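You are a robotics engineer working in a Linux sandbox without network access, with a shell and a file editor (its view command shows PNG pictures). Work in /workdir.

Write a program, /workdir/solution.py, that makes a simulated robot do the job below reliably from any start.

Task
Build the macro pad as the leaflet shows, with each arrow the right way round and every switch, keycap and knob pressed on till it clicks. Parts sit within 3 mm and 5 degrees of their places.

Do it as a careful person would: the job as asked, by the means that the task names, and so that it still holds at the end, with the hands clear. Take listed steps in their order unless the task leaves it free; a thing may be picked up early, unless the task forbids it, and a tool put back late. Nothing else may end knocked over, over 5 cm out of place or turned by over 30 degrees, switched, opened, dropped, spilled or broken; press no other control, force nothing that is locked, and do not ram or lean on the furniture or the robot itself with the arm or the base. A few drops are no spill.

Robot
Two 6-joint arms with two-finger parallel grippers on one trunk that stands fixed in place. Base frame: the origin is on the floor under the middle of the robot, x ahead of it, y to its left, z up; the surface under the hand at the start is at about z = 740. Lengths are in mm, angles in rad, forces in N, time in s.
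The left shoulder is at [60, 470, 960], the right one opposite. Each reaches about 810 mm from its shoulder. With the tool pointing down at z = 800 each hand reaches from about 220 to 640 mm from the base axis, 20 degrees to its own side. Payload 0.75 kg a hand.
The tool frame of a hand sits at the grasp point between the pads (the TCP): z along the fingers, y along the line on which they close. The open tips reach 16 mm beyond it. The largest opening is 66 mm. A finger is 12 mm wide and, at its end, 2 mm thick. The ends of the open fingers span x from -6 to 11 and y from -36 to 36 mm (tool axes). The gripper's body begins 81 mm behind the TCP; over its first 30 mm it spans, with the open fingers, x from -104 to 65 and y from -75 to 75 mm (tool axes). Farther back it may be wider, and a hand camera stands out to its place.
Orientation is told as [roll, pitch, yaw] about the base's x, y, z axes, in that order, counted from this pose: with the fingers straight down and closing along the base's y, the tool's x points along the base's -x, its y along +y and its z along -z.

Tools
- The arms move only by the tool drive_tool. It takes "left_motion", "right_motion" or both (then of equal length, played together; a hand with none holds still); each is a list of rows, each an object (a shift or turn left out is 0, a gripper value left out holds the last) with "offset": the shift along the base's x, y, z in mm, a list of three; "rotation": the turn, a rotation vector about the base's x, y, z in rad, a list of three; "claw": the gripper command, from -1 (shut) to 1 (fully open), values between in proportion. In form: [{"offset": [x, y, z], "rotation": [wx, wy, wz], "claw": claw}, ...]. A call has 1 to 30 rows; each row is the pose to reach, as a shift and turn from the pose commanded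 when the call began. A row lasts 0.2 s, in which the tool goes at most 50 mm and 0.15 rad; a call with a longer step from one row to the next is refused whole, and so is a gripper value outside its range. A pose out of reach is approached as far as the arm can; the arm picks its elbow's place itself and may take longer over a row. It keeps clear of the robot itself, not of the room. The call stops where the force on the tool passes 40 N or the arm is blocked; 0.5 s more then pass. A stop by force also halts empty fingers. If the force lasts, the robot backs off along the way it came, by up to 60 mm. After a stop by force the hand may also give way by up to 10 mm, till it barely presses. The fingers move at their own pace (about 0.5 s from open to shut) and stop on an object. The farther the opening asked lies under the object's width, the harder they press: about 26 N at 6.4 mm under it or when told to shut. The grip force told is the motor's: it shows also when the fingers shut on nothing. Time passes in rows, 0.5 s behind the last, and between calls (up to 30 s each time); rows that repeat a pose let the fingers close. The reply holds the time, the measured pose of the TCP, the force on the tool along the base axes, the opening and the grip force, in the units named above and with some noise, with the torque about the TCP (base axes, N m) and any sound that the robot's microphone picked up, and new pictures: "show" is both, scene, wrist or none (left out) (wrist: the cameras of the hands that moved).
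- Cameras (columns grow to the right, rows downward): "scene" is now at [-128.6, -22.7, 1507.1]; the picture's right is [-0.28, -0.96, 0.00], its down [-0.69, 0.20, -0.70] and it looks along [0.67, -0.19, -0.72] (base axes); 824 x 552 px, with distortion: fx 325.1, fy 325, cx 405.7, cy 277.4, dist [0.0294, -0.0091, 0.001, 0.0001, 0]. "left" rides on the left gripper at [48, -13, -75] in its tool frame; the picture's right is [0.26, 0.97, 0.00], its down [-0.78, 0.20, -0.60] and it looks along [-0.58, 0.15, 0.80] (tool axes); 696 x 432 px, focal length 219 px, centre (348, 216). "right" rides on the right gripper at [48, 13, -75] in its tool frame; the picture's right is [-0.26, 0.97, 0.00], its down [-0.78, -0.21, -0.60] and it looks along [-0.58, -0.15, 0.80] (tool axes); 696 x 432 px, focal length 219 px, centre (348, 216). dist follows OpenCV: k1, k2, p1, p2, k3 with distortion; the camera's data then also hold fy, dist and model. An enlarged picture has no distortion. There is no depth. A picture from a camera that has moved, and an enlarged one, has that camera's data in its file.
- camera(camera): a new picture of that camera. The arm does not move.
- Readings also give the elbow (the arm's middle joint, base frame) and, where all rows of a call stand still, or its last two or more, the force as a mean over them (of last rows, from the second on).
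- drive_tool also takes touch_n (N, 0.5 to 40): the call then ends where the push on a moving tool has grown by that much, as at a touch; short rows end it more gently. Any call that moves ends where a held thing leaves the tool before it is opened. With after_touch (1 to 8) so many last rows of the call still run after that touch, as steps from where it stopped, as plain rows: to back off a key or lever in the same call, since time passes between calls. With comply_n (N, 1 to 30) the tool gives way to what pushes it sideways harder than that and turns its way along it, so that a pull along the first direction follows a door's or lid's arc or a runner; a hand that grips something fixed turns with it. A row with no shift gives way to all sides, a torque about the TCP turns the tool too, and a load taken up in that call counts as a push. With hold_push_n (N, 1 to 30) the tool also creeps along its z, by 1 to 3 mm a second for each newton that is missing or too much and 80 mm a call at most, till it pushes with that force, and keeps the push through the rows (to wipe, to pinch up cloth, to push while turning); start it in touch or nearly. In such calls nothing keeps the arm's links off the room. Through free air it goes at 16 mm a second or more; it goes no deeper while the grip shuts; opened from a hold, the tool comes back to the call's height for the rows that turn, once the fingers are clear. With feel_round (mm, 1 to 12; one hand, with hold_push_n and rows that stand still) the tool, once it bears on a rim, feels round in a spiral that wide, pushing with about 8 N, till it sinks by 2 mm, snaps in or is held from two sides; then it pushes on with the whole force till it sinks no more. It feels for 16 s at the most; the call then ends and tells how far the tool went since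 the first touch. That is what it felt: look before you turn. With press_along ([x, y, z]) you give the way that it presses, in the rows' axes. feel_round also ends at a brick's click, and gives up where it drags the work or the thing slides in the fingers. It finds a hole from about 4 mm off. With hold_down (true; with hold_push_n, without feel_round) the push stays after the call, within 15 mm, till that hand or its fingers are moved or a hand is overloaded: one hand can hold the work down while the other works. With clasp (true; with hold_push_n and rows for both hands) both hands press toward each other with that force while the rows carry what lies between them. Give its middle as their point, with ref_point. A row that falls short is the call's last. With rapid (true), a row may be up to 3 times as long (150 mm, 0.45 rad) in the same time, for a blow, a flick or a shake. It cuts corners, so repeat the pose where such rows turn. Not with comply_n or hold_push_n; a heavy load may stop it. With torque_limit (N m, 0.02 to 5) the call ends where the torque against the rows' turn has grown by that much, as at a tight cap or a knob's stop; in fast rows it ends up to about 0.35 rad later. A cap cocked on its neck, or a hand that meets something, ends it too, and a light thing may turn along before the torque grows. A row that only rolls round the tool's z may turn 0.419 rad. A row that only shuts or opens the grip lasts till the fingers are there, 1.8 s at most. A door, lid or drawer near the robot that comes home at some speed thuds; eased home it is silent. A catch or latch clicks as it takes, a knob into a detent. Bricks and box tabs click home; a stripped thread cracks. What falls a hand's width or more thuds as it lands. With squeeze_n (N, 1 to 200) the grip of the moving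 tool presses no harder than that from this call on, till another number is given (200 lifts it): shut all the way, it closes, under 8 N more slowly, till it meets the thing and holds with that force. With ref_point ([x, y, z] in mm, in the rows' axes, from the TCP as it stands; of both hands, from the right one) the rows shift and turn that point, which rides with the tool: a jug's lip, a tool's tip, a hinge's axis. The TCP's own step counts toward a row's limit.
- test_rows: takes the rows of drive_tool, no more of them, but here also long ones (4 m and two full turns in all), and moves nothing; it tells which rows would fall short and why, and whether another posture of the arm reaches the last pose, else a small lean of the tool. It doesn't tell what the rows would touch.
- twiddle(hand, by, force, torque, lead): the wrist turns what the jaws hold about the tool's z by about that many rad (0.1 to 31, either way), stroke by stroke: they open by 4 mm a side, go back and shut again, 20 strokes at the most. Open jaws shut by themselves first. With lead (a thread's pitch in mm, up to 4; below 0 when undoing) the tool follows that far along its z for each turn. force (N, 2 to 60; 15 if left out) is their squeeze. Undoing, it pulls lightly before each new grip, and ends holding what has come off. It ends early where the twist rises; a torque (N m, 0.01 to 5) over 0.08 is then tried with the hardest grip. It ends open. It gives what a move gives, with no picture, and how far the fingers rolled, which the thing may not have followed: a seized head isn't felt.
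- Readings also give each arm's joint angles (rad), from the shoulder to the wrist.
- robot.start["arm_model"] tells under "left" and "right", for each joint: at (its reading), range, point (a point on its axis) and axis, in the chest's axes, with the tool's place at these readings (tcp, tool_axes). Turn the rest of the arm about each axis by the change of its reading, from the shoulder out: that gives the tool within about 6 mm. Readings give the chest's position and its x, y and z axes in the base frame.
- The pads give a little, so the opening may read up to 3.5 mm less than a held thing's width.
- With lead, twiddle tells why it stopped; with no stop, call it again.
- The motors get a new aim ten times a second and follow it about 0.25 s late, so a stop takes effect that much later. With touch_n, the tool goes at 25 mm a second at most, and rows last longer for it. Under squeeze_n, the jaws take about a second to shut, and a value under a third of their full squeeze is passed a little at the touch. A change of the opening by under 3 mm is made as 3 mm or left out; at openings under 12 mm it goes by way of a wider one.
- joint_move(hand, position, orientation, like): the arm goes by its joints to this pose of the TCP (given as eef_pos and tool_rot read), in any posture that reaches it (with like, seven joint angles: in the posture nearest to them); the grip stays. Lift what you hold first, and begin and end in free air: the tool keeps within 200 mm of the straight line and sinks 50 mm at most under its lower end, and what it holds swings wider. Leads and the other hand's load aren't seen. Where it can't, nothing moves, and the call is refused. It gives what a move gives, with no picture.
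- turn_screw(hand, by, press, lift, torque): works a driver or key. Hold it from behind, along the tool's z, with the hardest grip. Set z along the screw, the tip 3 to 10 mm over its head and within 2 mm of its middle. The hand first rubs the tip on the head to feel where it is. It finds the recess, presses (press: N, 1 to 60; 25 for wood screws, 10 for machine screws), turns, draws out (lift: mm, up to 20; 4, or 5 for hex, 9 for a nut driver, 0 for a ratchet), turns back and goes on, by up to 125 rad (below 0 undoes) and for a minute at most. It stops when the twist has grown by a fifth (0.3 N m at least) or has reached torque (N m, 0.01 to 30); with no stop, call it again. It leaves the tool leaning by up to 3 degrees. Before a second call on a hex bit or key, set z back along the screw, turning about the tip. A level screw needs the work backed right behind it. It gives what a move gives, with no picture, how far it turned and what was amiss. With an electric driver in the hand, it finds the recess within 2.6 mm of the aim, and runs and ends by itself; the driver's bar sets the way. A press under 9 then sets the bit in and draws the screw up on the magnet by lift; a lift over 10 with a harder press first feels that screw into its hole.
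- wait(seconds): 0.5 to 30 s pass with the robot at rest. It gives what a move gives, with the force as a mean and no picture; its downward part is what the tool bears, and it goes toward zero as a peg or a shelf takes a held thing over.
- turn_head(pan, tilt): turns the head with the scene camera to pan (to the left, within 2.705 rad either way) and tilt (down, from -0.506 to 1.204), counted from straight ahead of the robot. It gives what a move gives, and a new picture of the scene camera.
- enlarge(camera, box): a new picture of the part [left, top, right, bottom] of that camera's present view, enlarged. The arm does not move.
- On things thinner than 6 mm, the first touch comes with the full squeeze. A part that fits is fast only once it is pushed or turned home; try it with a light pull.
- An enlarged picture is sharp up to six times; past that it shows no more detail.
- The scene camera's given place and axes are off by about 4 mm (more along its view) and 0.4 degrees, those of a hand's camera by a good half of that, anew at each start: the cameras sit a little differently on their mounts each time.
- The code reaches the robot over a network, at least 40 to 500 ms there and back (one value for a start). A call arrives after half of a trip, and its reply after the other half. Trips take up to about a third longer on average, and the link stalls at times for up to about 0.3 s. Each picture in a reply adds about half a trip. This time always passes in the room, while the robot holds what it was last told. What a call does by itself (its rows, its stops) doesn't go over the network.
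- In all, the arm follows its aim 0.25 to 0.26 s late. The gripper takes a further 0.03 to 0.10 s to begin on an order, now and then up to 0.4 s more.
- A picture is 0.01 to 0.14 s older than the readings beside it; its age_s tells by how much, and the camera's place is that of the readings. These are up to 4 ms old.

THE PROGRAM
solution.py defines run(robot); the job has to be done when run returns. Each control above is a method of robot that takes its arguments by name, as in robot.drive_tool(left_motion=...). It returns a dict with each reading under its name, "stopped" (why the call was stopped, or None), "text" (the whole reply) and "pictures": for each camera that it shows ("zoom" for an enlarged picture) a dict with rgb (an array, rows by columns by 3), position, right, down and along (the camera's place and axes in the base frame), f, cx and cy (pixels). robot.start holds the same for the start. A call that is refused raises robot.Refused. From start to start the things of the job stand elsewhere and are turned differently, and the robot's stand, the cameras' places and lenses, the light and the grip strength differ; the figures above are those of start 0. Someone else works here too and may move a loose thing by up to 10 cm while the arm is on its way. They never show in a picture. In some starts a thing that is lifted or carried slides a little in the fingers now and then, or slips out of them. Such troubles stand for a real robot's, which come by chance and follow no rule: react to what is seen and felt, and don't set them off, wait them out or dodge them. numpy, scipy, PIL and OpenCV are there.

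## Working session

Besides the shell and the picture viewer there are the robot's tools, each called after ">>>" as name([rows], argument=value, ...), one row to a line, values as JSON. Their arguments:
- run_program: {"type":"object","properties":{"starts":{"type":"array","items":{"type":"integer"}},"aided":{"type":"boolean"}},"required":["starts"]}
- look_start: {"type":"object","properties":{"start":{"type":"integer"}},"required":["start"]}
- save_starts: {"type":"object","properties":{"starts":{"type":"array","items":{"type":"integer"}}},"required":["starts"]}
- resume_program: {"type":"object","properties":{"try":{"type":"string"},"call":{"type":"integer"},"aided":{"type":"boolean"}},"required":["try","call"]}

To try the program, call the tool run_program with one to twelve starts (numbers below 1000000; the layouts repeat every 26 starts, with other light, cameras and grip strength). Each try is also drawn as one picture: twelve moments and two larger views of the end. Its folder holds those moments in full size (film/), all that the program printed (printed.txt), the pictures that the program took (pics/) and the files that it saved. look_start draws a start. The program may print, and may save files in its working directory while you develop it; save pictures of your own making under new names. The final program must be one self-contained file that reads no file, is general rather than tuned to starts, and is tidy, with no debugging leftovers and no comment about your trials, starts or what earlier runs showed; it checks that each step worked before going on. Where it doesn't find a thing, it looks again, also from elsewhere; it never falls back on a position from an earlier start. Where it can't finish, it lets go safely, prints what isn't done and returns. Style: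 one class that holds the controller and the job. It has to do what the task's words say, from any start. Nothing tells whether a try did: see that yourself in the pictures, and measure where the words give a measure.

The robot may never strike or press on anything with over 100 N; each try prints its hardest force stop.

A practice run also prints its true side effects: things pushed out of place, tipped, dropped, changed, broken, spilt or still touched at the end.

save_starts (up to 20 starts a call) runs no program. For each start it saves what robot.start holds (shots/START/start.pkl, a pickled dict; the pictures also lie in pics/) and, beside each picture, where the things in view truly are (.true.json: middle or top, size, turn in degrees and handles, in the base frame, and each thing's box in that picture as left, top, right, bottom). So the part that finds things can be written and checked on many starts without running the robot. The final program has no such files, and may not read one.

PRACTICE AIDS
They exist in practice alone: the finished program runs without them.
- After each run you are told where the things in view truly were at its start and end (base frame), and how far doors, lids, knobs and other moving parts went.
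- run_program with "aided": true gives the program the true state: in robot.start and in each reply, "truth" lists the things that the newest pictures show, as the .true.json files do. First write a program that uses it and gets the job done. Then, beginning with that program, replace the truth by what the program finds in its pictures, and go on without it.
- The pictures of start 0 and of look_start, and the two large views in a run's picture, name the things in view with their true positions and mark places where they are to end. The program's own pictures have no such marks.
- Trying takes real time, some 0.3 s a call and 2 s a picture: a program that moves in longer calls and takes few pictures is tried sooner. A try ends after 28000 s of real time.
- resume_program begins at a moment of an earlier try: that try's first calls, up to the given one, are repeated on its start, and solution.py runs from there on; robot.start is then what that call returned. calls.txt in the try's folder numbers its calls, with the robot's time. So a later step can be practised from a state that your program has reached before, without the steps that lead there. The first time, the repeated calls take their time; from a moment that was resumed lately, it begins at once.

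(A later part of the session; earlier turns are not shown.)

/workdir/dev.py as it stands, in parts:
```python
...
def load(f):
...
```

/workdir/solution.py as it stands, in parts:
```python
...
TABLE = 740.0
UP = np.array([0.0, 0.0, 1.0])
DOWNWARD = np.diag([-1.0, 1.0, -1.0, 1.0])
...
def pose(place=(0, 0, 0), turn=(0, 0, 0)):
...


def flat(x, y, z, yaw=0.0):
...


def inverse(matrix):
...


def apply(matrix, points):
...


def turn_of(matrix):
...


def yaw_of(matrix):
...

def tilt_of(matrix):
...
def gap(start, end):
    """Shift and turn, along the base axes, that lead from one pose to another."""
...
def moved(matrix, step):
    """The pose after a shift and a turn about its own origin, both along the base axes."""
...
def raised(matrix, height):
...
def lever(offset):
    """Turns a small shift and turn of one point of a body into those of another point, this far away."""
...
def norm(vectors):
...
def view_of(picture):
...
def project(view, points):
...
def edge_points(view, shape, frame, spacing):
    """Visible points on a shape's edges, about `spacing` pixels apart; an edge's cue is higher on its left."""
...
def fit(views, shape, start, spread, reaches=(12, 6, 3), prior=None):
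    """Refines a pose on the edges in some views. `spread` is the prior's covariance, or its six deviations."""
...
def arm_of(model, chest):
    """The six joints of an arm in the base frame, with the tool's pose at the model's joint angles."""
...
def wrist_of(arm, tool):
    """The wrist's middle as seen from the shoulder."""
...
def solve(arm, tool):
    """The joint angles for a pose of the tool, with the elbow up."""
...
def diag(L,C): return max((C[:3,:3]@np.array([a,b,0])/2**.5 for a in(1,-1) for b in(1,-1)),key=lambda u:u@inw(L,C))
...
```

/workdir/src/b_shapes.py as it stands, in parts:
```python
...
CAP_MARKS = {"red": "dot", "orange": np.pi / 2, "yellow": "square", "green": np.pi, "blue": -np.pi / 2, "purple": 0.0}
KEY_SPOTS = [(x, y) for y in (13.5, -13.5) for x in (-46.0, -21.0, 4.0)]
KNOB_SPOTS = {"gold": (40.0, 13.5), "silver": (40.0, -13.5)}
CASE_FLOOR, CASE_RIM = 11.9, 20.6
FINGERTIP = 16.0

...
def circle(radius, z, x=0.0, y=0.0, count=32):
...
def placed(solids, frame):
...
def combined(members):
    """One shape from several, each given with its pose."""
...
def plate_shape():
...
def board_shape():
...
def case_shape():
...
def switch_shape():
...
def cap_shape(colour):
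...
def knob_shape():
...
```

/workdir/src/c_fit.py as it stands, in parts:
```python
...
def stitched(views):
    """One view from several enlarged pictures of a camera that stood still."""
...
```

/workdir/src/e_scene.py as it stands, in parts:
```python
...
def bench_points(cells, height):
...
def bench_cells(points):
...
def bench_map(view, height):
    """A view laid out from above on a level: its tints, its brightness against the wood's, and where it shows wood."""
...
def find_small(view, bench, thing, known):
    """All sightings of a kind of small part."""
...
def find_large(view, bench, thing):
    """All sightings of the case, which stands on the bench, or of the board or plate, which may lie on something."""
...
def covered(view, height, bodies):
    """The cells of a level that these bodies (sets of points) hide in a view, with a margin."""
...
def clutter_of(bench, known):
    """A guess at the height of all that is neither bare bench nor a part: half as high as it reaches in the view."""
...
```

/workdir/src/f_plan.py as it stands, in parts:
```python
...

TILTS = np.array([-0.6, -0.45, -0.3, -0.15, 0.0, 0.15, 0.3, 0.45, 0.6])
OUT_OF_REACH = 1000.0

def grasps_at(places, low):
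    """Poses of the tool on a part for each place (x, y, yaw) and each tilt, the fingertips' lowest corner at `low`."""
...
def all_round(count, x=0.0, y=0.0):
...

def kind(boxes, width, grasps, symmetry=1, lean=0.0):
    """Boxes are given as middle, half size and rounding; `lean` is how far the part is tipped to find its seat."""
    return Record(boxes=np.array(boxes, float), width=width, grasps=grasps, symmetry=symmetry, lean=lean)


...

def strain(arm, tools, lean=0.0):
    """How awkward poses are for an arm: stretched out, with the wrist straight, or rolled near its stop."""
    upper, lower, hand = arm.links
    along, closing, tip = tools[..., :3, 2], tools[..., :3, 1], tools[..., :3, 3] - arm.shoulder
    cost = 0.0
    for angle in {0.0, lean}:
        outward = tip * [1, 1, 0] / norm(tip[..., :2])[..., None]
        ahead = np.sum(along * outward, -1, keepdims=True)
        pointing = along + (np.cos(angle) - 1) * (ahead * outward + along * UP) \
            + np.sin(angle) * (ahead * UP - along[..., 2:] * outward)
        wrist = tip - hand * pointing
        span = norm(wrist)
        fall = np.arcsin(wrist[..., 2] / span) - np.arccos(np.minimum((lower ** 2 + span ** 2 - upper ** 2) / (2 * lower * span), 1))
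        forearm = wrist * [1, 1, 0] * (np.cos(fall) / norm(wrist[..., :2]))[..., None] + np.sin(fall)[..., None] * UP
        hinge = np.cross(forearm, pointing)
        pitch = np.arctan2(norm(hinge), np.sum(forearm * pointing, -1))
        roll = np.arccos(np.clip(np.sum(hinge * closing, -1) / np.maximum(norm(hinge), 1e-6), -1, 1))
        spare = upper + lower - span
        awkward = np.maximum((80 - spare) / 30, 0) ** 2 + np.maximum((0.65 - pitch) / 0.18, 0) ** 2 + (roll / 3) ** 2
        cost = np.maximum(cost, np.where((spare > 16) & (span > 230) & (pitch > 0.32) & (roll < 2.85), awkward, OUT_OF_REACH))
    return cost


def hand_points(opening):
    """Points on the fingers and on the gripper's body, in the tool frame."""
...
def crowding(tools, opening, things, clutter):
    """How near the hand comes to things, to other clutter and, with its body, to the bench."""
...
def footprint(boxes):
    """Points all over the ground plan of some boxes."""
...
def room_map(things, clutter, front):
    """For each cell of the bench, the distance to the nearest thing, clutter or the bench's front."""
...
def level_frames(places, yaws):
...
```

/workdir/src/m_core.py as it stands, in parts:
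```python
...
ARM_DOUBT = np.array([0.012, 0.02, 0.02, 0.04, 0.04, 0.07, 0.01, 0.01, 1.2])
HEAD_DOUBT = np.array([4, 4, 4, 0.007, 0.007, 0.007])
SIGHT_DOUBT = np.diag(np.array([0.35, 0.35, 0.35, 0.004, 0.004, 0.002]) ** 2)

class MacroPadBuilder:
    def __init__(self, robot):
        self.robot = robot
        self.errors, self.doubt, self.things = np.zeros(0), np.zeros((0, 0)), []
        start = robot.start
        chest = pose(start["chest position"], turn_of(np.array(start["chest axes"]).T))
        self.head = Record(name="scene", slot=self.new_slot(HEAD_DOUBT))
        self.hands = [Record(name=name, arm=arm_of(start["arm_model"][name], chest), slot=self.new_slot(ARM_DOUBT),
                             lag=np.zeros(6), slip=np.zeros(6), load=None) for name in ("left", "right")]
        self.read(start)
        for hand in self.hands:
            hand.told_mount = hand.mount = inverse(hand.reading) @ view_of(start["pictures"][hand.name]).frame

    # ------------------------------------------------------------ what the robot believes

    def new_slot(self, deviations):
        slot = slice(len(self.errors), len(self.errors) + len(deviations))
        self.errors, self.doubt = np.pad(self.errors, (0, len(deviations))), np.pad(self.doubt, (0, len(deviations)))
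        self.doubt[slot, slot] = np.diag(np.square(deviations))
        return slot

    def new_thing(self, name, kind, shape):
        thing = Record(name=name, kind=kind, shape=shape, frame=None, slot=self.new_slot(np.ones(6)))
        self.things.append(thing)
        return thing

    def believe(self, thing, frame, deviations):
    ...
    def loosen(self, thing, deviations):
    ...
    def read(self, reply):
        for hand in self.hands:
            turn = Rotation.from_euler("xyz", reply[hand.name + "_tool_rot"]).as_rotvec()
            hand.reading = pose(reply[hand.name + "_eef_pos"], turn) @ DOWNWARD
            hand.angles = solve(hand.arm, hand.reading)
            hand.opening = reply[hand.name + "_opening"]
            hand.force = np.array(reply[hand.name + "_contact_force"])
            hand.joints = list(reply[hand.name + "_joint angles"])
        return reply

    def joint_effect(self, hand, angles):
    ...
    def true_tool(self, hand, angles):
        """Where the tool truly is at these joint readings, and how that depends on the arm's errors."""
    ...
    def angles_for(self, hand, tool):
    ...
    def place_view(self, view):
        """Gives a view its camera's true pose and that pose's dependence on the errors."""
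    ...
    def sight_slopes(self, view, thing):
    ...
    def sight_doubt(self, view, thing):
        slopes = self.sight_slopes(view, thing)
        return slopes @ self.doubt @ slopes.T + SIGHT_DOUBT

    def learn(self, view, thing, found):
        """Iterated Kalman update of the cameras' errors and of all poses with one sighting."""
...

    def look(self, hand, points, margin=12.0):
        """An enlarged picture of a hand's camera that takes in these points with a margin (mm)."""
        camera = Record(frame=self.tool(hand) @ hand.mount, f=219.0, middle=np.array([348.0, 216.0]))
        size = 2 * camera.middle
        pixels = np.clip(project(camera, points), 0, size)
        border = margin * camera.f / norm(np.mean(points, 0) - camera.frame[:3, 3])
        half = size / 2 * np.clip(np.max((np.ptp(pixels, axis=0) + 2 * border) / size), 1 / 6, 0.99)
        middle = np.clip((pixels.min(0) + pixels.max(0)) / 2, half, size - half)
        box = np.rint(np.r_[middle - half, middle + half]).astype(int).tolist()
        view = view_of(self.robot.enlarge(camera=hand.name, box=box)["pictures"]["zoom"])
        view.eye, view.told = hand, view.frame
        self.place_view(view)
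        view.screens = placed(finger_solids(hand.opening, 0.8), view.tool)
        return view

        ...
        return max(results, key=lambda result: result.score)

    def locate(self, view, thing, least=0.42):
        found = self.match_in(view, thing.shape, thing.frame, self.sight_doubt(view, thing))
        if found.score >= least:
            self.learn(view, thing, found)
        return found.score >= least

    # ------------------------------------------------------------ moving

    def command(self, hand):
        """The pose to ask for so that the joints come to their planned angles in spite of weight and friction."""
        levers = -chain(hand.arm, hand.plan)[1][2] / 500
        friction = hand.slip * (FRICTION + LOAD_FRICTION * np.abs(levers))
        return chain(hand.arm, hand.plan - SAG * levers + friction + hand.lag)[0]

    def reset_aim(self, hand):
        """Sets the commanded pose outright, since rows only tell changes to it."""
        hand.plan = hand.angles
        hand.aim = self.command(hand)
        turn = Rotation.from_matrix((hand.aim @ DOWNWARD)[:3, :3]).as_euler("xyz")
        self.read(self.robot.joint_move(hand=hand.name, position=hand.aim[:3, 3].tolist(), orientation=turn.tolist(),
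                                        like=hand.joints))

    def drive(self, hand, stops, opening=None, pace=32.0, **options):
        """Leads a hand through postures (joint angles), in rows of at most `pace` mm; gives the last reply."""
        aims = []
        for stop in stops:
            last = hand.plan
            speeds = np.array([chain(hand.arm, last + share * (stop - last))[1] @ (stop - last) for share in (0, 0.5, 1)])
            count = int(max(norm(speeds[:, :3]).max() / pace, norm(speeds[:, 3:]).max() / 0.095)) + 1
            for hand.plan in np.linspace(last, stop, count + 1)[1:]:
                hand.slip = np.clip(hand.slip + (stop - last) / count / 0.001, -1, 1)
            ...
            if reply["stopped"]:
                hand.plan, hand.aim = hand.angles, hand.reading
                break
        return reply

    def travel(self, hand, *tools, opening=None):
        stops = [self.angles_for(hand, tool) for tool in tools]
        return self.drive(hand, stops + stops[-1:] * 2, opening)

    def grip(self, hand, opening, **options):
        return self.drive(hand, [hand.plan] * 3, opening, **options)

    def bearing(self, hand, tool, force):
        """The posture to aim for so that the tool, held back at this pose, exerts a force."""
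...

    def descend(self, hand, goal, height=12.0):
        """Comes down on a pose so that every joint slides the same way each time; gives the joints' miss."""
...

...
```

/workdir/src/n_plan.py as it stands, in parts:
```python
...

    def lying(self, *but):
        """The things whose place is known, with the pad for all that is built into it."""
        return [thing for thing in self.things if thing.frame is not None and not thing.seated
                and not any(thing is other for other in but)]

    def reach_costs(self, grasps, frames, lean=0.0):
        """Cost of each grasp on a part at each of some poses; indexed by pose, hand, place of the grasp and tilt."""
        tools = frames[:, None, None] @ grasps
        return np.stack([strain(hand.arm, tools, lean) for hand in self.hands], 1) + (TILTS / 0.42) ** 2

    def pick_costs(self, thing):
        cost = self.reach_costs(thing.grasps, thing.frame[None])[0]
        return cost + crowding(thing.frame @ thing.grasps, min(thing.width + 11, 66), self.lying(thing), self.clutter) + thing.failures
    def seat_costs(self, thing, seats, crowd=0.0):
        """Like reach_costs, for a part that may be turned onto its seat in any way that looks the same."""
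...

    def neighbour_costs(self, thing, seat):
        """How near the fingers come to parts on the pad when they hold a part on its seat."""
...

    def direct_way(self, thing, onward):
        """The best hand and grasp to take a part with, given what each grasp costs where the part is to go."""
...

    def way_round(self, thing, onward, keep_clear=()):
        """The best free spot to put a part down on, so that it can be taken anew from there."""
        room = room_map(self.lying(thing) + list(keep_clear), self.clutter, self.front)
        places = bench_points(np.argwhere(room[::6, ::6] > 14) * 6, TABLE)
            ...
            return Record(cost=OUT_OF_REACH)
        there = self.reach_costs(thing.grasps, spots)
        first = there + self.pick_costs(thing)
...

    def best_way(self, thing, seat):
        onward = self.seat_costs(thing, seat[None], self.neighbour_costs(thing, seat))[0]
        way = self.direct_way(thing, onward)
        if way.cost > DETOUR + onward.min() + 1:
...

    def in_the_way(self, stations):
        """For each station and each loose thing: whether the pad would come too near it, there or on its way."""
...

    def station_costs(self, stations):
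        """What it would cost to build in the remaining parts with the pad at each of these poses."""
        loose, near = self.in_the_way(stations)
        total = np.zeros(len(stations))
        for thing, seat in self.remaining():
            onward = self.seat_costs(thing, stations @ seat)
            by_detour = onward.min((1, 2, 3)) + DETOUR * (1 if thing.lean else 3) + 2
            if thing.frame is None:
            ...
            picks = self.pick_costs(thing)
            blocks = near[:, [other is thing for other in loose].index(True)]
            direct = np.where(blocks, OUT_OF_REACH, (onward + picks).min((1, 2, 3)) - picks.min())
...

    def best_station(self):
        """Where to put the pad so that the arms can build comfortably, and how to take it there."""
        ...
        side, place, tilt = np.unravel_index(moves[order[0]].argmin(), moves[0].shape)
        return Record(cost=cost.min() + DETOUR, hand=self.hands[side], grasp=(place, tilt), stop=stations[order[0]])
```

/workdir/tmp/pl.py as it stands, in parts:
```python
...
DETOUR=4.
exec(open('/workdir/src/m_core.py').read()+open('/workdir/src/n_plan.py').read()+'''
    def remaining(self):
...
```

```bash
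cd /workdir && python3 - <<'EOF'
s=open('src/f_plan.py').read()
s=s.replace("TILTS = np.array([-0.6, -0.45, -0.3, -0.15, 0.0, 0.15, 0.3, 0.45, 0.6])\nOUT_OF_REACH = 1000.0","TILTS = 0.15 * np.arange(-5, 6)\nDETOUR, OUT_OF_REACH = 4.0, 1000.0")
a=s.index('def kind(');b=s.index('def strain')
s=s[:a]+'''def kind(boxes, width, grasps, least, symmetry=1, drop=0.0, lean=0.0):
    """Boxes are given as middle, half size and rounding; `least` is the score that a sighting needs. A part that
    snaps on is tipped by `lean` to find its seat, and then sinks by `drop`."""
    return dict(boxes=np.array(boxes, float), width=width, grasps=grasps, least=least, symmetry=symmetry, drop=drop, lean=lean)


CASE_WALLS = [place for side in (1, -1) for turn in (0, np.pi)
              for place in ((side * 65.8, 0, turn + np.pi / 2), (23, side * 31.8, turn), (-23, side * 31.8, turn))]
SHAFTS = all_round(12, *KNOB_SPOTS["gold"]) + all_round(12, *KNOB_SPOTS["silver"])
KINDS = {
    "case": kind([(0, 0, 10.3, 69.3, 35.3, 10.3, 0), (0, -37, 6, 30, 3, 6, 0)], 7.0, grasps_at(CASE_WALLS, 13.6), 0.38),
    "board": kind([(0, 0, 1, 62, 28, 1, 0), (40, 0, 9.3, 6, 19.5, 9.3, 0)], 6.0, grasps_at(SHAFTS, 9.0), 0.42),
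    "plate": kind([(0, 0, 2.5, 62, 28, 2.5, 0)], 56.0, grasps_at(all_round(2), 0.6), 0.5),
    "switch": kind([(0, 0, 5.8, 7.3, 7.3, 5.8, 0)], 13.5, grasps_at(all_round(4), 7.0), 0.44, 4, 5.0, 0.14),
    "cap": kind([(0, 0, 5.6, 8.5, 8.5, 5.6, 2.4)], 18.0, grasps_at(all_round(4), 2.6), 0.52, 4, 2.9, 0.14),
    "knob": kind([(0, 0, 7.8, 9.5, 9.5, 7.8, 9.5)], 19.0, grasps_at(all_round(16), 4.5), 0.44, 16, 10.0, 0.3),
}


'''+s[b:]
open('src/f_plan.py','w').write(s)
s=open('src/b_shapes.py').read()
s=s.replace("CASE_FLOOR, CASE_RIM = 11.9, 20.6\n","CASE_FLOOR, CASE_RIM, BOARD_TOP, CAP_SEAT, KNOB_SEAT = 11.9, 20.6, 13.9, 23.3, 21.1\n")
open('src/b_shapes.py','w').write(s)

s=open('src/m_core.py').read()
a=s.index('class MacroPadBuilder');b=s.index('    # ------------------------------------------------------------ what the robot believes')
s=s[:a].rstrip('\n')+'''
HOLD_DOUBT, SLIDE_DOUBT = np.array([1.0, 0.4, 0.5, 0.015, 0.03, 0.015]), np.array([3.0, 0.5, 3.0, 0.04, 0.2, 0.1])
CRUISE = TABLE + 50


class Mishap(Exception):
    """A step did not work out; the robot takes a fresh look and plans anew."""


class MacroPadBuilder:
    def __init__(self, robot):
        self.robot, self.chance, self.snapped = robot, np.random.default_rng(0), False
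        self.errors, self.doubt, self.things = np.zeros(0), np.zeros((0, 0)), []
        self.clutter, self.front, self.station = None, None, None
        start = robot.start
        chest = pose(start["chest position"], turn_of(np.array(start["chest axes"]).T))
        self.head = Record(name="scene", slot=self.new_slot(HEAD_DOUBT))
        self.hands = [Record(name=name, arm=arm_of(start["arm_model"][name], chest), slot=self.new_slot(ARM_DOUBT),
                             lag=np.zeros(6), slip=np.zeros(6), load=None, parked=False) for name in ("left", "right")]
        self.read(start)
        for hand in self.hands:
            hand.told_mount = hand.mount = inverse(hand.reading) @ view_of(start["pictures"][hand.name]).frame
        self.pad = self.new_thing("case", "case", case_shape(), None)
        self.board = self.new_thing("board", "board", board_shape(), flat(0, 0, CASE_FLOOR))
        self.plate = self.new_thing("plate", "plate", plate_shape(), flat(0, 0, BOARD_TOP))
        switches = [self.new_thing("switch", "switch", switch_shape(), flat(*spot, BOARD_TOP)) for spot in KEY_SPOTS]
        caps = [self.new_thing(colour, "cap", cap_shape(colour), flat(*spot, CAP_SEAT))
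                for colour, spot in zip(CAP_MARKS, KEY_SPOTS)]
        knobs = [self.new_thing(colour, "knob", knob_shape(), flat(*spot, KNOB_SEAT)) for colour, spot in KNOB_SPOTS.items()]
        for cap in caps:
            cap.symmetry = 4 if CAP_MARKS[cap.name] in ("dot", "square") else 1
        self.steps = [[self.board], [self.plate], switches, caps, knobs]

'''+s[b:]
s=s.replace('''    def new_thing(self, name, kind, shape):
        thing = Record(name=name, kind=kind, shape=shape, frame=None, slot=self.new_slot(np.ones(6)))
''','''    def new_thing(self, name, sort, shape, seat):
        thing = Record(name=name, kind=sort, shape=shape, seat=seat, seated=False, frame=None, failures=0.0,
                       slot=self.new_slot(np.ones(6)), **KINDS[sort])
''')
s=s.replace('''        hand.joints = list(reply[hand.name + "_joint angles"])
''','''        hand.joints = list(reply[hand.name + "_joint angles"])
        self.snapped |= any("heard" in line and "snap" in line for line in reply["text"].splitlines())
''')
s=s.replace('''        slopes = self.sight_slopes(view, thing)
        return slopes @ self.doubt @ slopes.T + SIGHT_DOUBT
''','''        slopes, depth = self.sight_slopes(view, thing), 0.004 * np.r_[thing.frame[:3, 3] - view.frame[:3, 3], 0, 0, 0]
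        return slopes @ self.doubt @ slopes.T + SIGHT_DOUBT + np.outer(depth, depth)
''')
a=s.index('    def locate(');b=s.index('    # ------------------------------------------------------------ moving')
s=s[:a]+'''    def locate(self, view, thing):
        """Looks for a thing where it is believed to be, and learns from what the view shows of it."""
        screens = view.screens
        view.screens = screens + [solid for other in self.lying(thing) if norm(gap(other.frame, thing.frame)[:3]) < 120
                                  for solid in placed(other.shape.solids, other.frame)]
        found = self.match_in(view, thing.shape, thing.frame, self.sight_doubt(view, thing))
        if thing.kind == "cap" and thing.symmetry == 1:
            turn = self.arrow_turn(view, thing, found.frame)
            thing.frame = thing.frame @ turn
            found = self.match_in(view, thing.shape, thing.frame, self.sight_doubt(view, thing))
        view.screens = screens
        if found.score >= thing.least:
            self.learn(view, thing, found)
        return found.score >= thing.least

    @staticmethod
    def arrow_turn(view, cap, frame):
        """The quarter turn that lays the model's arrow on the arrow that is seen."""
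        return max((flat(0, 0, 0, quarter * np.pi / 2) for quarter in range(4)),
                   key=lambda turn: fit([view], cap.shape, frame @ turn, [0.3, 0.3, 0.3, 0.01, 0.01, 0.02], (4,)).score)

    def sight(self, hand, thing):
        """Looks closely at a thing that may have shifted a little, and at what the hand holds."""
        self.loosen(thing, [2.2, 2.2, 0, 0, 0, 0.02 if not thing.lean else 0.06])
        points = apply(thing.frame, thing.shape.corners)
        margin = 2.5 * np.sqrt(np.trace(self.sight_doubt(self.view_from(hand), thing)[:3, :3]))
        if hand.load is not None and hand.load.lean:
            points = np.r_[points, apply(self.tool(hand) @ hand.hold, hand.load.shape.corners)]
        view = self.look(hand, points, margin)
        if hand.load is not None:
            self.see_load(hand, view)
        if not self.locate(view, thing):
            raise Mishap(f"the {thing.name} is not where it was")

    def see_load(self, hand, view):
        """Measures how a part sits in the fingers: as it was taken, unless it has slid."""
        thing, start = hand.load, view.tool @ hand.first_hold
        spread = lever(start[:3, 3] - apply(view.tool, (3, 0, 13))) @ np.kron(np.eye(2), view.tool[:3, :3])
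        firm, slid = (self.match_in(view, thing.shape, start, spread @ np.diag(doubt ** 2) @ spread.T)
                      for doubt in (HOLD_DOUBT, SLIDE_DOUBT))
        found = slid if slid.score > firm.score + 0.05 else firm
        if found.score < 0.75 * thing.least:
            raise Mishap(f"the {thing.name} sits badly in the fingers")
        hand.hold = inverse(view.tool) @ found.frame
        if found is slid:
            hand.first_hold = hand.hold
        view.screens = view.screens + placed(thing.shape.solids, found.frame)

    def scene_view(self):
        """The whole bench from the head, put together from six enlarged pictures."""
        whole = view_of(self.read(self.robot.turn_head(pan=0.0, tilt=0.85))["pictures"]["scene"])
        size = np.array(whole.rgb.shape[1::-1]) / 6
        middle = project(whole, (500, 0, TABLE))
        corners = [middle + (size - 4) * (column, row) for column in (-1.5, -0.5, 0.5) for row in (-1, 0)]
        boxes = [np.rint(np.r_[corner - 2, corner - 2 + size]).astype(int).tolist() for corner in corners]
        view = stitched([view_of(self.robot.enlarge(camera="scene", box=box)["pictures"]["zoom"]) for box in boxes])
        view.eye, view.told = self.head, view.frame
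        self.place_view(view)
        return view

    def adopt(self, view, things, sightings):
        """Takes the best sightings as the places of things that look alike."""
        sightings = [found for found in sightings if found.score >= things[0].least]
        for thing, found in zip(things, sightings):
            if thing.kind in ("board", "plate"):
                self.believe(thing, found.frame, [30, 30, 8, 0.3, 0.3, 0.3])
            else:
                self.believe(thing, flat(*found.frame[:2, 3], TABLE, yaw_of(found.frame)), [30, 30, 0.2, 0.002, 0.002, 0.1])
            found.frame, before = view.frame @ inverse(view.first_frame) @ found.frame, view.frame
            self.learn(view, thing, found)
            self.loosen(thing, [0, 0, 3, 0.04, 0.04, 0] if thing.kind in ("board", "plate") else np.zeros(6))

    def find_things(self, view):
        """Searches a view for all things whose place is not known."""
        missing = self.missing()
        for thing in missing:
            if not thing.lean:
                view.first_frame = view.frame
                self.adopt(view, [thing], find_large(view, bench_map(view, TABLE + 10), thing))
        bench = bench_map(view, TABLE + 10)
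        known = covered(view, bench.height, [apply(thing.frame, thing.shape.corners) for thing in self.lying()])
        for name in dict.fromkeys(thing.name for thing in missing if thing.lean):
            alike, view.first_frame = [thing for thing in missing if thing.name == name], view.frame
            self.adopt(view, alike, find_small(view, bench, alike[0], known))

    def survey(self):
        """Clears the view, forgets where things were and finds them anew."""
        for hand in self.hands:
            self.park(hand)
        view = self.scene_view()
        for thing in self.things:
            thing.frame = None
        self.find_things(view)
        bodies = [apply(thing.frame, thing.shape.corners) for thing in self.lying()]
        self.clutter = clutter_of(bench_map(view, TABLE), covered(view, TABLE, bodies))
        if self.front is None and bodies:
            self.front = np.concatenate(bodies)[:, 0].min() - 6

'''+s[b:]
s=s.replace("found.frame, before = view.frame @ inverse(view.first_frame) @ found.frame, view.frame","found.frame = view.frame @ inverse(view.first_frame) @ found.frame")
s=s.replace('''    def look(self, hand, points, margin=12.0):
        """An enlarged picture of a hand's camera that takes in these points with a margin (mm)."""
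        camera = Record(frame=self.tool(hand) @ hand.mount, f=219.0, middle=np.array([348.0, 216.0]))
''','''    def view_from(self, hand):
        """What a hand's camera would see now, without the picture."""
        view = Record(eye=hand, told=hand.reading @ hand.told_mount, f=hand.lens.f, middle=hand.lens.middle)
        self.place_view(view)
        return view

    def look(self, hand, points, margin):
        """An enlarged picture of a hand's camera that takes in these points with a margin (mm)."""
        camera = self.view_from(hand)
''')
s=s.replace("size = 2 * camera.middle\n","size = np.array(hand.lens.rgb.shape[1::-1])\n")
s=s.replace('''            hand.told_mount = hand.mount = inverse(hand.reading) @ view_of(start["pictures"][hand.name]).frame
''','''            hand.lens = view_of(start["pictures"][hand.name])
            hand.told_mount = hand.mount = inverse(hand.reading) @ hand.lens.frame
''')
s=s.replace('''        self.read(self.robot.joint_move(hand=hand.name, position=hand.aim[:3, 3].tolist(), orientation=turn.tolist(),
                                        like=hand.joints))
''','''        try:
            self.read(self.robot.joint_move(hand=hand.name, position=hand.aim[:3, 3].tolist(), orientation=turn.tolist(),
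                                            like=hand.joints))
        except self.robot.Refused:
            hand.aim = hand.reading
''')
s=s.replace("pace=32.0, **options):","pace=38.0, **options):").replace("norm(speeds[:, 3:]).max() / 0.095","norm(speeds[:, 3:]).max() / 0.115")
s=s.replace('''                hand.plan, hand.aim = hand.angles, hand.reading
                break
        return reply
''','''                hand.plan, hand.aim = hand.angles, hand.reading
                raise Mishap(reply["stopped"])
            if hand.load is not None and not self.holds(hand):
                hand.plan = solve(hand.arm, hand.aim) if aims else hand.plan
                raise Mishap(f"the {hand.load.name} has slipped out")

    @staticmethod
    def holds(hand):
        return hand.opening > hand.load.width - 4.2
''').replace('in rows of at most `pace` mm; gives the last reply.','in rows of at most `pace` mm.')
s=s.replace("        return self.drive(hand, stops + stops[-1:] * 2, opening)","        self.drive(hand, stops + stops[-1:] * 2, opening)")
s=s.replace("        return self.drive(hand, [hand.plan] * 3, opening, **options)","        self.drive(hand, [hand.plan] * 3, opening, **options)")
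a=s.index('    def descend(')
s=s[:a]+'''    def way_down(self, hand, goal, height):
        """Postures that come down on a pose so that every joint slides the same way each time."""
        target = self.angles_for(hand, goal)
        above = self.angles_for(hand, raised(goal, height)) - target
        slack = np.where(above < -0.001, -1, 1) * np.maximum([0.002, 0, 0.007, 0.003, 0, 0.003] - np.abs(above), 0)
        return [target + share * (above + slack) for share in (1, 1, 0.55, 0.2, 0, 0, 0)]

    def settle(self, hand, goal, sideways, upright, tries, height=12.0):
        """Comes down on a pose again and again, learning how the joints trail, until the tool is near enough."""
        for _ in range(tries):
            self.drive(hand, self.way_down(hand, goal, height))
            error = gap(goal, self.tool(hand))
            if norm(error[:2]) < sideways and abs(error[2]) < upright and norm(error[3:]) < 0.015:
                return
            hand.lag = hand.lag + 0.6 * np.clip(hand.plan - hand.angles, -0.015, 0.015)
        if norm(error[:3]) > 4.5:
            raise Mishap("the hand does not get to its place")

    def cruising(self, hand, tool):
        """The pose, raised so that the fingers and their load pass over everything on the bench."""
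        points = hand_points(hand.opening)[:-14]
        if hand.load is not None:
            points = np.r_[points, apply(hand.hold, hand.load.shape.corners)]
        return raised(tool, max(CRUISE - apply(tool, points)[:, 2].min(), 0))

    def way_across(self, hand, goal):
        here = self.true_tool(hand, hand.plan)[0]
        step = gap(here, goal)
        if norm(step[:2]) < 12 and norm(step[3:]) < 0.15:
            return []
        start, end = (self.angles_for(hand, self.cruising(hand, tool)) for tool in (here, goal))
        count = 2 + int(max(norm(step[:3]) / 110, np.abs(end - start).max() / 0.8))
        return [self.angles_for(hand, self.cruising(hand, self.true_tool(hand, angles)[0]))
                for angles in np.linspace(start, end, count)]

    def park(self, hand):
        """Takes a hand to its own side, out of the head's view and the other hand's way."""
        if not hand.parked:
            goal = flat(270, 0.92 * hand.arm.shoulder[1], 1020) @ DOWNWARD
            self.drive(hand, self.way_across(hand, goal) + [self.angles_for(hand, goal)])
            hand.parked = True

    def fly(self, hand, goal, opening=None):
        """Takes a hand over everything on the bench to a pose in free air."""
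        self.park(self.hands[hand is self.hands[0]])
        hand.parked, hand.lag = False, 0.6 * hand.lag
        self.drive(hand, self.way_across(hand, goal) + self.way_down(hand, goal, 10), opening)
        error = gap(goal, self.tool(hand))
        if norm(error[:3]) > 18 or norm(error[3:]) > 0.12:
            raise Mishap("the arm has fallen short")
        hand.lag = hand.lag + 0.4 * np.clip(hand.plan - hand.angles, -0.015, 0.015)
'''
open('src/m_core.py','w').write(s)

s=open('src/n_plan.py').read()
a=s.index('    def lying');b=s.index('    def reach_costs')
s=s[:a]+'''    def lying(self, *but):
        """The things that lie at a known place; the pad stands for all that is built into it."""
        return [thing for thing in self.things if thing.frame is not None and not any(thing is other for other in but)]

    def missing(self):
        return [thing for thing in self.things if thing.frame is None and not thing.seated
                and not any(thing is hand.load for hand in self.hands)]

    def remaining(self):
        return [thing for step in self.steps for thing in step if not thing.seated]

'''+s[b:]
a=s.index('    def neighbour_costs');b=s.index('    def direct_way')
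s=s[:a]+'''    def neighbour_costs(self, thing, tools, later=False):
        """How near the fingers come to the caps and knobs on the pad: now, or once all the others are on."""
        others = [Record(frame=self.pad.frame @ other.seat, boxes=other.boxes) for other in self.things
                  if other.kind in ("cap", "knob") and other is not thing and (other.seated or later and other.kind == thing.kind)]
        return crowding(tools, thing.width + 1, others + self.lying(thing, self.pad), self.clutter)

    def onward_costs(self, thing, later=False):
        seat = self.pad.frame @ thing.seat
        return self.seat_costs(thing, seat[None], self.neighbour_costs(thing, seat @ thing.grasps, later))[0]

'''+s[b:]
s=s.replace('''    def best_way(self, thing, seat):
        onward = self.seat_costs(thing, seat[None], self.neighbour_costs(thing, seat))[0]
''','''    def next_part(self, parts):
        """Of some parts, one that is easy to build in now, the sooner if the others would crowd it."""
        def urgency(thing):
            now, later = (min(self.direct_way(thing, self.onward_costs(thing, later)).cost, 20) for later in (False, True))
            return now - 3 * (later - now)
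        return min(parts, key=urgency)

    def best_way(self, thing):
        onward = self.onward_costs(thing)
''')
s=s.replace('''    def station_costs(self, stations):
        """What it would cost to build in the remaining parts with the pad at each of these poses."""
        loose, near = self.in_the_way(stations)
        total = np.zeros(len(stations))
        for thing, seat in self.remaining():
            onward = self.seat_costs(thing, stations @ seat)
''','''    def station_costs(self, stations, moving=True):
        """What it would cost to build in the remaining parts with the pad at each of these poses."""
        loose, near = self.in_the_way(stations)
        total = np.zeros(len(stations))
        for thing in self.remaining():
            onward = self.seat_costs(thing, stations @ thing.seat)
''').replace("blocks = near[:, [other is thing for other in loose].index(True)]","blocks = moving & near[:, [other is thing for other in loose].index(True)]")
s=s.replace("return Record(cost=cost.min() + DETOUR, hand=self.hands[side], grasp=(place, tilt), stop=stations[order[0]])",
"return Record(cost=cost.min() + DETOUR * (3 if self.plate.seated else 1), hand=self.hands[side],\n                      grasp=(place, tilt), stop=stations[order[0]])")
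open('src/n_plan.py','w').write(s)
EOF
cat > src/o_job.py <<'EOF'

    # ------------------------------------------------------------ handling

    def take(self, thing, way):
        """Grips a thing in the planned way; gives False if a close look shows that the plan needs making anew."""
        hand, grasp = way.hand, thing.grasps[way.grasp]
        planned = thing.frame @ grasp
        self.fly(hand, raised(planned, 28), min(thing.width + 11, 66))
        self.sight(hand, thing)
        change = gap(planned, thing.frame @ grasp)
        if norm(change[:3]) > 9 or norm(change[3:]) > 0.15:
            return False
        thing.failures = np.zeros((2, *thing.grasps.shape[:2])) + thing.failures
        thing.failures[(int(hand is self.hands[1]), *way.grasp)] += 3
        self.settle(hand, thing.frame @ grasp, 1.3, 1.1, 4)
        self.grip(hand, 0)
        if not thing.width - 4 < hand.opening < thing.width + 1.2:
            self.grip(hand, min(thing.width + 11, 66) if hand.opening > 4 else 0)
            raise Mishap(f"the fingers have missed the {thing.name}")
        thing.failures[(int(hand is self.hands[1]), *way.grasp)] -= 3
        off = gap(np.eye(4), inverse(thing.frame @ grasp) @ self.tool(hand))
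        hand.hold = hand.first_hold = inverse(grasp @ pose(off[:3] * [1, 0, 1], off[3:] * [0, 1, 0]))
        hand.load, thing.frame = thing, None
        return True

    def lift(self, hand):
        self.travel(hand, self.cruising(hand, raised(self.tool(hand), 10)))
        self.see_load(hand, self.look(hand, apply(self.tool(hand) @ hand.hold, hand.load.shape.corners), 8))

    def let_go(self, hand):
        """Eases off, opens a little and draws back upward; gives the pose that the part was left in."""
        thing, tool = hand.load, self.tool(hand)
        hand.load = None
        self.drive(hand, [hand.angles] * 3, min(thing.width + (4 if thing.lean else 8), 66))
        self.travel(hand, raised(tool, 3), raised(tool, 28))
        return tool @ hand.hold

    def put_down(self, hand, spot):
        thing = hand.load
        self.fly(hand, raised(spot, 14) @ inverse(hand.hold))
        if thing is self.pad:
            self.see_load(hand, self.look(hand, apply(self.tool(hand) @ hand.hold, thing.shape.corners), 8))
        goal = spot @ inverse(hand.hold)
        self.drive(hand, [self.angles_for(hand, raised(goal, height)) for height in (9, 5, 2, 0, -1.2, -1.2, -1.2)])
        self.leave_on_bench(hand)

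    def leave_on_bench(self, hand):
        thing = hand.load
        left = self.let_go(hand)
        self.believe(thing, flat(*left[:2, 3], TABLE, yaw_of(left)), [2, 2, 0.2, 0.002, 0.002, 0.04])
        thing.failures = 0.0

    def shift(self, thing, way):
        """Moves a part to a free spot of the bench."""
        if self.take(thing, way):
            self.lift(way.hand)
            self.put_down(way.hand, way.stop)

    def move_pad(self, way):
        """Clears the way and takes the pad to its station."""
        passage = [Record(frame=frames[0], boxes=self.pad.boxes) for frames in self.passage(way.stop[None])]
        loose, near = self.in_the_way(way.stop[None])
        for thing in itertools.compress(loose, near[0]):
            onward = self.seat_costs(thing, (way.stop @ thing.seat)[None])[0]
            aside = self.way_round(thing, onward, passage)
            if aside.cost >= OUT_OF_REACH:
                raise Mishap(f"the {thing.name} is in the way and out of reach")
            self.shift(thing, aside)
        if self.in_the_way(way.stop[None])[1].any() or not self.take(self.pad, way):
            return
        hand = way.hand
        if self.plate.seated:
            self.travel(hand, *(raised(step.frame, -0.5) @ inverse(hand.hold) for step in passage[::-1]))
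            self.leave_on_bench(hand)
        else:
            self.lift(hand)
            self.put_down(hand, way.stop)
        self.sight(hand, self.pad)
        self.station = self.pad.frame

    def hover(self, hand, height):
        """Holds a part over its seat and measures both; gives the seat's pose."""
        thing = hand.load
        for _ in range(3):
            seats = np.array([self.pad.frame @ thing.seat @ flat(0, 0, 0, 2 * np.pi * turn / thing.symmetry)
                              for turn in range(thing.symmetry)])
            tools = seats @ inverse(hand.hold)
            cost = 1.5 * strain(hand.arm, tools, thing.lean, 0.5) + self.neighbour_costs(thing, tools)
            if cost.min() >= OUT_OF_REACH:
                raise Mishap(f"the seat of the {thing.name} is out of reach")
            seat = inverse(self.pad.frame) @ seats[cost.argmin()]
            goal = raised(tools[cost.argmin()], height)
            self.fly(hand, goal)
            self.sight(hand, self.pad)
            change = gap(goal, raised(self.pad.frame @ seat @ inverse(hand.hold), height))
            if norm(change[:3]) < 7 and norm(change[3:]) < 0.1:
                break
        return self.pad.frame @ seat

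    def height_over(self, hand, seat):
        return (self.tool(hand) @ hand.hold - seat)[2, 3]

    def lay_in(self, hand):
        """Lowers the board or the plate into the case, and checks that it lies at its place."""
        thing = hand.load
        for _ in range(4):
            seat = self.hover(hand, 30)
            goal = seat @ inverse(hand.hold)
            self.settle(hand, raised(goal, 12), 0.8, 2, 4)
            self.drive(hand, [self.angles_for(hand, raised(goal, height)) for height in (10, 8, 6, 4, 2, 0, -2, -2, -2)])
            if self.height_over(hand, seat) < 2:
                break
        else:
            raise Mishap(f"the {thing.name} does not go into the case")
        self.let_go(hand)
        self.believe(thing, seat, [1, 1, 2, 0.03, 0.03, 0.02])
        self.sight(hand, thing)
        self.sight(hand, self.pad)
        self.check_laid(thing)

    def check_laid(self, thing):
        off = gap(self.pad.frame @ thing.seat, thing.frame)
        if norm(off[:2]) < 2 and abs(off[2]) < 2 and norm(off[3:]) < 0.035:
            self.count_in(thing)
        return thing.seated

    def count_in(self, thing):
        """From now on the part is a piece of the pad."""
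        thing.seated, thing.frame = True, None
        self.pad.shape = combined([(self.pad.shape, np.eye(4)), (thing.shape, thing.seat)])
        self.pad.boxes = np.r_[self.pad.boxes, thing.boxes + np.r_[thing.seat[:3, 3], 0, 0, 0, 0]]
        if thing is self.plate:
            self.pad.grasps, self.pad.width, self.pad.failures = thing.seat @ thing.grasps, thing.width, 0.0

    def feel_in(self, hand, seat, aside):
        """Tips the part, sets it on the rim of its seat, slides it till its low side catches, and rights it."""
        thing = hand.load
        low = (hand.arm.shoulder - seat[:3, 3]) * [1, 1, 0]
        if thing.kind != "knob":
            low = seat[:3, :2] @ np.where(low @ seat[:3, :2] < 0, -1, 1)
        low /= norm(low)
        back = low if thing.kind == "switch" else -low
        rim = moved(raised(seat, thing.drop), aside * np.cross(UP, low))
        deep, force = (1.5, 3.0) if thing.kind == "knob" else (0.9, 2.2)

        def tipped(short, height, share=1.0):
            return moved(rim, np.r_[height * UP - short * back, share * thing.lean * np.cross(UP, low)]) @ inverse(hand.hold)

        self.settle(hand, tipped(2.3, 3.5), 0.9, 1.5, 3, 10)
        self.drive(hand, [self.angles_for(hand, tipped(2.3, height)) for height in (2, 0.5, -deep, -deep, -deep)])
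        self.drive(hand, [self.bearing(hand, tipped(2.3 * max(1 - 1.4 * share, 0), -deep - share), share * force * back)
                          for share in np.r_[np.linspace(0.08, 1, 13), 1, 1]])
        self.drive(hand, [self.bearing(hand, tipped(0, -deep - 1 - 1.6 * share, 1 - share), min(2 - 2 * share, 1) * force * back)
                          for share in np.r_[np.linspace(0.15, 1, 7), 1, 1]])

    def press_home(self, hand, seat):
        """Follows a part down as far as it sinks freely; once it is near its seat, pushes till it snaps."""
        thing = hand.load
        goal = moved(seat, (self.tool(hand) @ hand.hold - seat)[:3, 3] * [1, 1, 0]) @ inverse(hand.hold)
        height = self.height_over(hand, seat)
        while height > max(1.8, 0.4 * thing.drop) and not self.snapped:
            self.drive(hand, [self.angles_for(hand, raised(goal, height - 3.5))] * 4)
            if self.height_over(hand, seat) > height - 1:
                return
            height = self.height_over(hand, seat)
        for force in (6, 13, 19, 25):
            if not self.snapped:
                self.drive(hand, [self.bearing(hand, goal, -force * UP)] * 4)

    def snap_on(self, hand):
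        thing, self.snapped = hand.load, False
        for aside in (0, 0, 0.9, -0.9, 0):
            seat = self.hover(hand, thing.drop + 20)
            self.feel_in(hand, seat, aside)
            self.press_home(hand, seat)
            if self.snapped:
                self.count_in(thing)
                self.let_go(hand)
                return
            self.travel(hand, self.tool(hand), raised(self.tool(hand), thing.drop + 4))
        raise Mishap(f"the {thing.name} does not snap on")

    # ------------------------------------------------------------ the job

    def prepare(self):
        """Finds the things, and has each hand look at the large ones to learn how its readings are off."""
        for hand in self.hands:
            self.reset_aim(hand)
        self.survey()
        for hand in self.hands[::-1]:
            large = [thing for thing in self.lying() if not thing.lean]
            large.sort(key=lambda thing: thing is not self.plate)
            for index, thing in enumerate(large):
                outward = (thing.frame[:3, 3] - hand.arm.shoulder) * [1, 1, 0]
                place = hand.arm.shoulder + outward * min(1, (500, 550, 520)[index] / norm(outward))
                yaw = np.arctan2(outward[1], outward[0]) + (0, 0.7, -0.7)[index]
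                self.fly(hand, flat(*place[:2], TABLE + (130, 100, 110)[index], yaw) @ pose(turn=(0, -0.15 * index, 0)) @ DOWNWARD, 66)
                if index == 0:
                    self.find_fingers(hand)
                self.locate(self.look(hand, apply(thing.frame, thing.shape.corners), 45 if index == 0 else 25), thing)

    def advance(self, parts):
        """Does the next thing that brings one of these parts nearer to its seat."""
        if self.pad.frame is None or all(thing.frame is None for thing in parts):
            self.survey()
            if self.pad.frame is None or all(thing.frame is None for thing in parts):
                raise Mishap("a part is not to be seen")
        if self.station is None or norm(gap(self.station, self.pad.frame) * [1, 1, 0, 0, 0, 120]) > 15:
            way = self.best_station()
            if way.cost < self.station_costs(self.pad.frame[None], moving=False)[0]:
                return self.move_pad(way)
            self.station = self.pad.frame
        thing = self.next_part([thing for thing in parts if thing.frame is not None])
        way = self.best_way(thing)
        if way.cost >= OUT_OF_REACH:
            self.station = None
            raise Mishap(f"the {thing.name} is out of reach")
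        if way.stop is not None:
            self.shift(thing, way)
        elif self.take(thing, way):
            self.lift(way.hand)
            if thing.lean:
                self.snap_on(way.hand)
            else:
                self.lay_in(way.hand)
            if thing is self.plate:
                self.survey()

    def recover(self):
        """Draws the hands back, takes a fresh look, and puts down what a hand still holds."""
        for hand in self.hands:
            if hand.load is not None and not self.holds(hand):
                hand.load = None
            if not hand.parked:
                self.travel(hand, self.tool(hand), raised(self.tool(hand), 30))
                self.reset_aim(hand)
        self.survey()
        for hand in self.hands:
            if hand.load is not None:
                self.put_down(hand, self.free_spot(hand))

    def run(self):
        mishaps, ready, upset = 0, False, False
        while self.remaining() and mishaps < 12:
            try:
                if upset:
                    self.recover()
                    upset = False
                if not ready:
                    self.prepare()
                    ready = True
                self.advance(next(parts for parts in ([thing for thing in step if not thing.seated] for step in self.steps) if parts))
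            except Mishap as mishap:
                print(f"Trouble: {mishap}")
                mishaps, upset = mishaps + 1, True
        for hand in self.hands:
            self.park(hand)
        if self.remaining():
            print("Not built in:", ", ".join(thing.name for thing in self.remaining()))
EOF
python3 - <<'EOF'
s=open('/workdir/src/f_plan.py').read()
s=s.replace("def strain(arm, tools, lean=0.0):","def strain(arm, tools, lean=0.0, caution=1.0):")
s=s.replace("        cost = np.maximum(cost, np.where((spare > 16) & (span > 230) & (pitch > 0.32) & (roll < 2.85), awkward, OUT_OF_REACH))",
"""        possible = (spare > 8 + 8 * caution) & (span > 230) & (pitch > 0.2 + 0.12 * caution) & (roll < 2.95 - 0.12 * caution)
        cost = np.maximum(cost, np.where(possible, awkward, OUT_OF_REACH))""")
open('/workdir/src/f_plan.py','w').write(s)
s=open('/workdir/src/n_plan.py').read()
a=s.index('        room = room_map(self.lying(thing) + list(keep_clear)');b=s.index('        there = self.reach_costs')
s=s[:a]+'''        spots, tightness = self.free_spots(thing, keep_clear)
        if len(spots) == 0:
            return Record(cost=OUT_OF_REACH)
'''+s[b:]
s=s.replace('''(there + onward).min((1, 2, 3)) + np.maximum((26 - spare) / 7, 0) ** 2 \\
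            + norm(spots[:, :3, 3] - thing.frame[:3, 3]) / 400''','''(there + onward).min((1, 2, 3)) + tightness \\
            + norm(spots[:, :3, 3] - thing.frame[:3, 3]) / 400''')
s=s.replace('''    def way_round(''','''    def free_spots(self, thing, keep_clear=()):
        """Poses on the bench that have room for a thing, and how tight each is."""
        room = room_map(self.lying(thing) + list(keep_clear), self.clutter, self.front)
        places = bench_points(np.argwhere(room[::4, ::4] > 14) * 4, TABLE)
        places = places[places[:, 0] < 580]
        places = places[self.chance.integers(len(places), size=2500 if thing.lean else 9000)]
        spots = level_frames(places, self.chance.uniform(-np.pi, np.pi, len(places)))
        spare = room[bench_cells(footprint(thing.boxes) @ np.swapaxes(spots[:, :3, :3], 1, 2) + places[:, None])].min(1)
        return spots[spare > 9][:1200], np.maximum((26 - spare[spare > 9][:1200]) / 7, 0) ** 2

    def free_spot(self, hand):
        """Where a hand can best put down what it holds."""
        spots, tightness = self.free_spots(hand.load)
        cost = strain(hand.arm, spots @ inverse(hand.hold)) + tightness + norm(spots[:, :2, 3] - (420, 0)) / 150
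        if len(spots) == 0 or cost.min() >= OUT_OF_REACH:
            raise Mishap(f"there is no room for the {hand.load.name}")
        return spots[cost.argmin()]

    def way_round(''')
open('/workdir/src/n_plan.py','w').write(s)
EOF
cat > xp.py <<'EOF'


import pickle, base64, time, json
np.set_printoptions(precision=2,suppress=True,linewidth=170)
def deg(g): return np.r_[g[:3],np.degrees(g[3:])].round(1)
LOG=[]
def log(*a): LOG.append(' '.join(str(x) for x in a));open('log.txt','a').write(LOG[-1]+'\n')
class Spy:
    def __init__(s,robot,n=0): s.r=robot;s.start=robot.start;s.Refused=robot.Refused;s.n=n;s.last=robot.start;s.t0=time.time();s.truth=None
    def __getattr__(s,name):
        def f(**kw):
            r=getattr(s.r,name)(**kw);s.n+=1
            if 'time_s' in r: s.last=r
            if r.get('truth'): s.truth=r['truth'];open('truth.jsonl','a').write(json.dumps([s.n,r['truth']])+'\n')
            extra=[x for x in r['text'].split('\n') if x.strip() and not x.startswith(('left_','right_','time_s','chest','head pan','left joints','right joints'))]
            if r.get('stopped') or (extra and name in('drive_tool','joint_move')): log('   !!',s.n,r.get('stopped'),' '.join(extra)[:260])
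            return r
        return f
class XP(MacroPadBuilder):
    STOP=None
    def at(s): return f"[{s.robot.n} {s.robot.last['time_s']:.0f}s]"
    def checkpoint(s):
        r=s.robot;s.robot=None;s.calls=r.n;pickle.dump(s.__dict__,open(f'ck_{r.n:04d}.ck','wb'));s.robot=r
    def match_in(s,view,shape,frame,doubt):
        f=super().match_in(view,shape,frame,doubt)
        log('     fit',s.robot.n,len(shape.corners),round(f.score,2),f.count,deg(gap(frame,f.frame)),'sd',deg(np.sqrt(np.diag(doubt))))
        img=np.ascontiguousarray(view.rgb).copy();p=edge_points(view,shape,f.frame,6)
        for u in project(view,apply(f.frame,p.local)): cv2.circle(img,(int(u[0]*16),int(u[1]*16)),14,(0,255,255),-1,cv2.LINE_AA,4)
        s.k=s.k+1 if getattr(s,'kn',0)==s.robot.n else 0;s.kn=s.robot.n
        cv2.imwrite(f'fit_{s.robot.n:04d}_{s.k}.jpg',img[...,::-1],[1,75])
        open('fits.jsonl','a').write(json.dumps([s.robot.n,len(shape.corners),f.score,(inverse(view.frame)@f.frame).round(5).tolist(),view.frame.round(5).tolist()])+'\n')
        return f
    def scene_view(s):
        v=super().scene_view();cv2.imwrite(f'scene_{s.robot.n:04d}.jpg',v.rgb[...,::-1],[1,92]);pickle.dump((v.frame,v.f,v.middle),open(f'scene_{s.robot.n:04d}.pkl','wb'));return v
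    def adopt(s,view,things,sightings):
        log('   adopt',things[0].name,len(things),[(round(f.score,2),*f.frame[:2,3].round().tolist()) for f in sightings[:len(things)+1]]);super().adopt(view,things,sightings)
    def survey(s):
        super().survey();log(s.at(),'survey missing',[t.name for t in s.missing()])
    def find_fingers(s,h):
        r=super().find_fingers(h);log('   fingers',r,h.mount[:3,3]-h.told_mount[:3,3]);return r
    def prepare(s):
        super().prepare()
        for h in s.hands: log('   errors',np.degrees(s.errors[h.slot][:8]).round(1),s.errors[h.slot][8].round(1))
    def drive(s,h,stops,opening=None,**kw):
        try: super().drive(h,stops,opening,**kw)
        finally:
            ref=getattr(s,'ref',None)
            if ref is not None and h.load is not None: log('      rel',s.robot.n,deg(gap(np.eye(4),inverse(ref)@s.tool(h)@h.hold)),'F',h.force,'o',h.opening)
            else: log('      drv',s.robot.n,deg(gap(s.true_tool(h,h.plan)[0],s.tool(h))),'F',h.force,'o',h.opening)
    def take(s,t,w):
        log(s.at(),'take',t.name,w.hand.name,w.grasp[0],round(TILTS[w.grasp[1]],2),'cost',round(w.cost,1),'at',t.frame[:3,3].round(),round(np.degrees(yaw_of(t.frame))),'tilt',round(np.degrees(tilt_of(t.frame))),'stop',None if w.stop is None else (w.stop[:2,3].round(),round(np.degrees(yaw_of(w.stop)))))
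        return super().take(t,w)
    def see_load(s,h,v):
        first=h.first_hold;super().see_load(h,v);log('    load',deg(gap(first,h.hold)),'SLID' if h.first_hold is not first else '')
    def feel_in(s,h,seat,aside):
        T=seat@inverse(h.hold);log(s.at(),'feel',h.load.name,'span',round(norm(wrist_of(h.arm,T))),'q',s.angles_for(h,T),'tilt',round(np.pi-tilt_of(T),2));s.ref=raised(seat,h.load.drop)
        try: super().feel_in(h,seat,aside)
        finally: s.ref=None
    def press_home(s,h,seat):
        s.ref=seat
        try: super().press_home(h,seat)
        finally: s.ref=None
        log(s.at(),'pressed',h.load.name,s.snapped);s.tries=getattr(s,'tries',[])+[h.load.kind[0]+('+' if s.snapped else '-')]
    def check_laid(s,t):
        log(s.at(),'laid',t.name,deg(gap(s.pad.frame@t.seat,t.frame)));return super().check_laid(t)
    def recover(s):
        log(s.at(),'RECOVER');super().recover()
    def advance(s,parts):
        s.checkpoint()
        if s.STOP and s.STOP(s): raise StopIteration
        try: return super().advance(parts)
        except Mishap as m: log(s.at(),'MISHAP',m);raise
def run(robot):
    s=XP(Spy(robot))
    for blob in globals().get('BLOBS',[]):
        if robot.start['time_s']>0: s.__dict__=pickle.loads(base64.b64decode(blob));s.robot=Spy(robot,s.calls);s.read(robot.start);s.prepare=lambda:None;s.checkpoint=lambda:None
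    try: s.run()
    except StopIteration: pass
    print(''.join(getattr(s,'tries',[])),'real',round(time.time()-s.robot.t0))
EOF
cat > mk.sh <<'EOF'
#!/bin/bash
# mk.sh [stop expression on s] [checkpoint file]
cd /workdir
cat src/[a-z]_*.py xp.py > solution.py
if [ -n "$1" ]; then echo "XP.STOP=lambda s:$1" >> solution.py; fi
if [ -n "$2" ]; then echo "BLOBS=['$(base64 -w0 $2)']" >> solution.py; fi
python3 -m py_compile solution.py
EOF
./mk.sh "sum(t.seated for t in s.things)>=4" && python3 -m pyflakes solution.py 2>/dev/null | head; wc -l solution.py
```

```text
1693 solution.py
```

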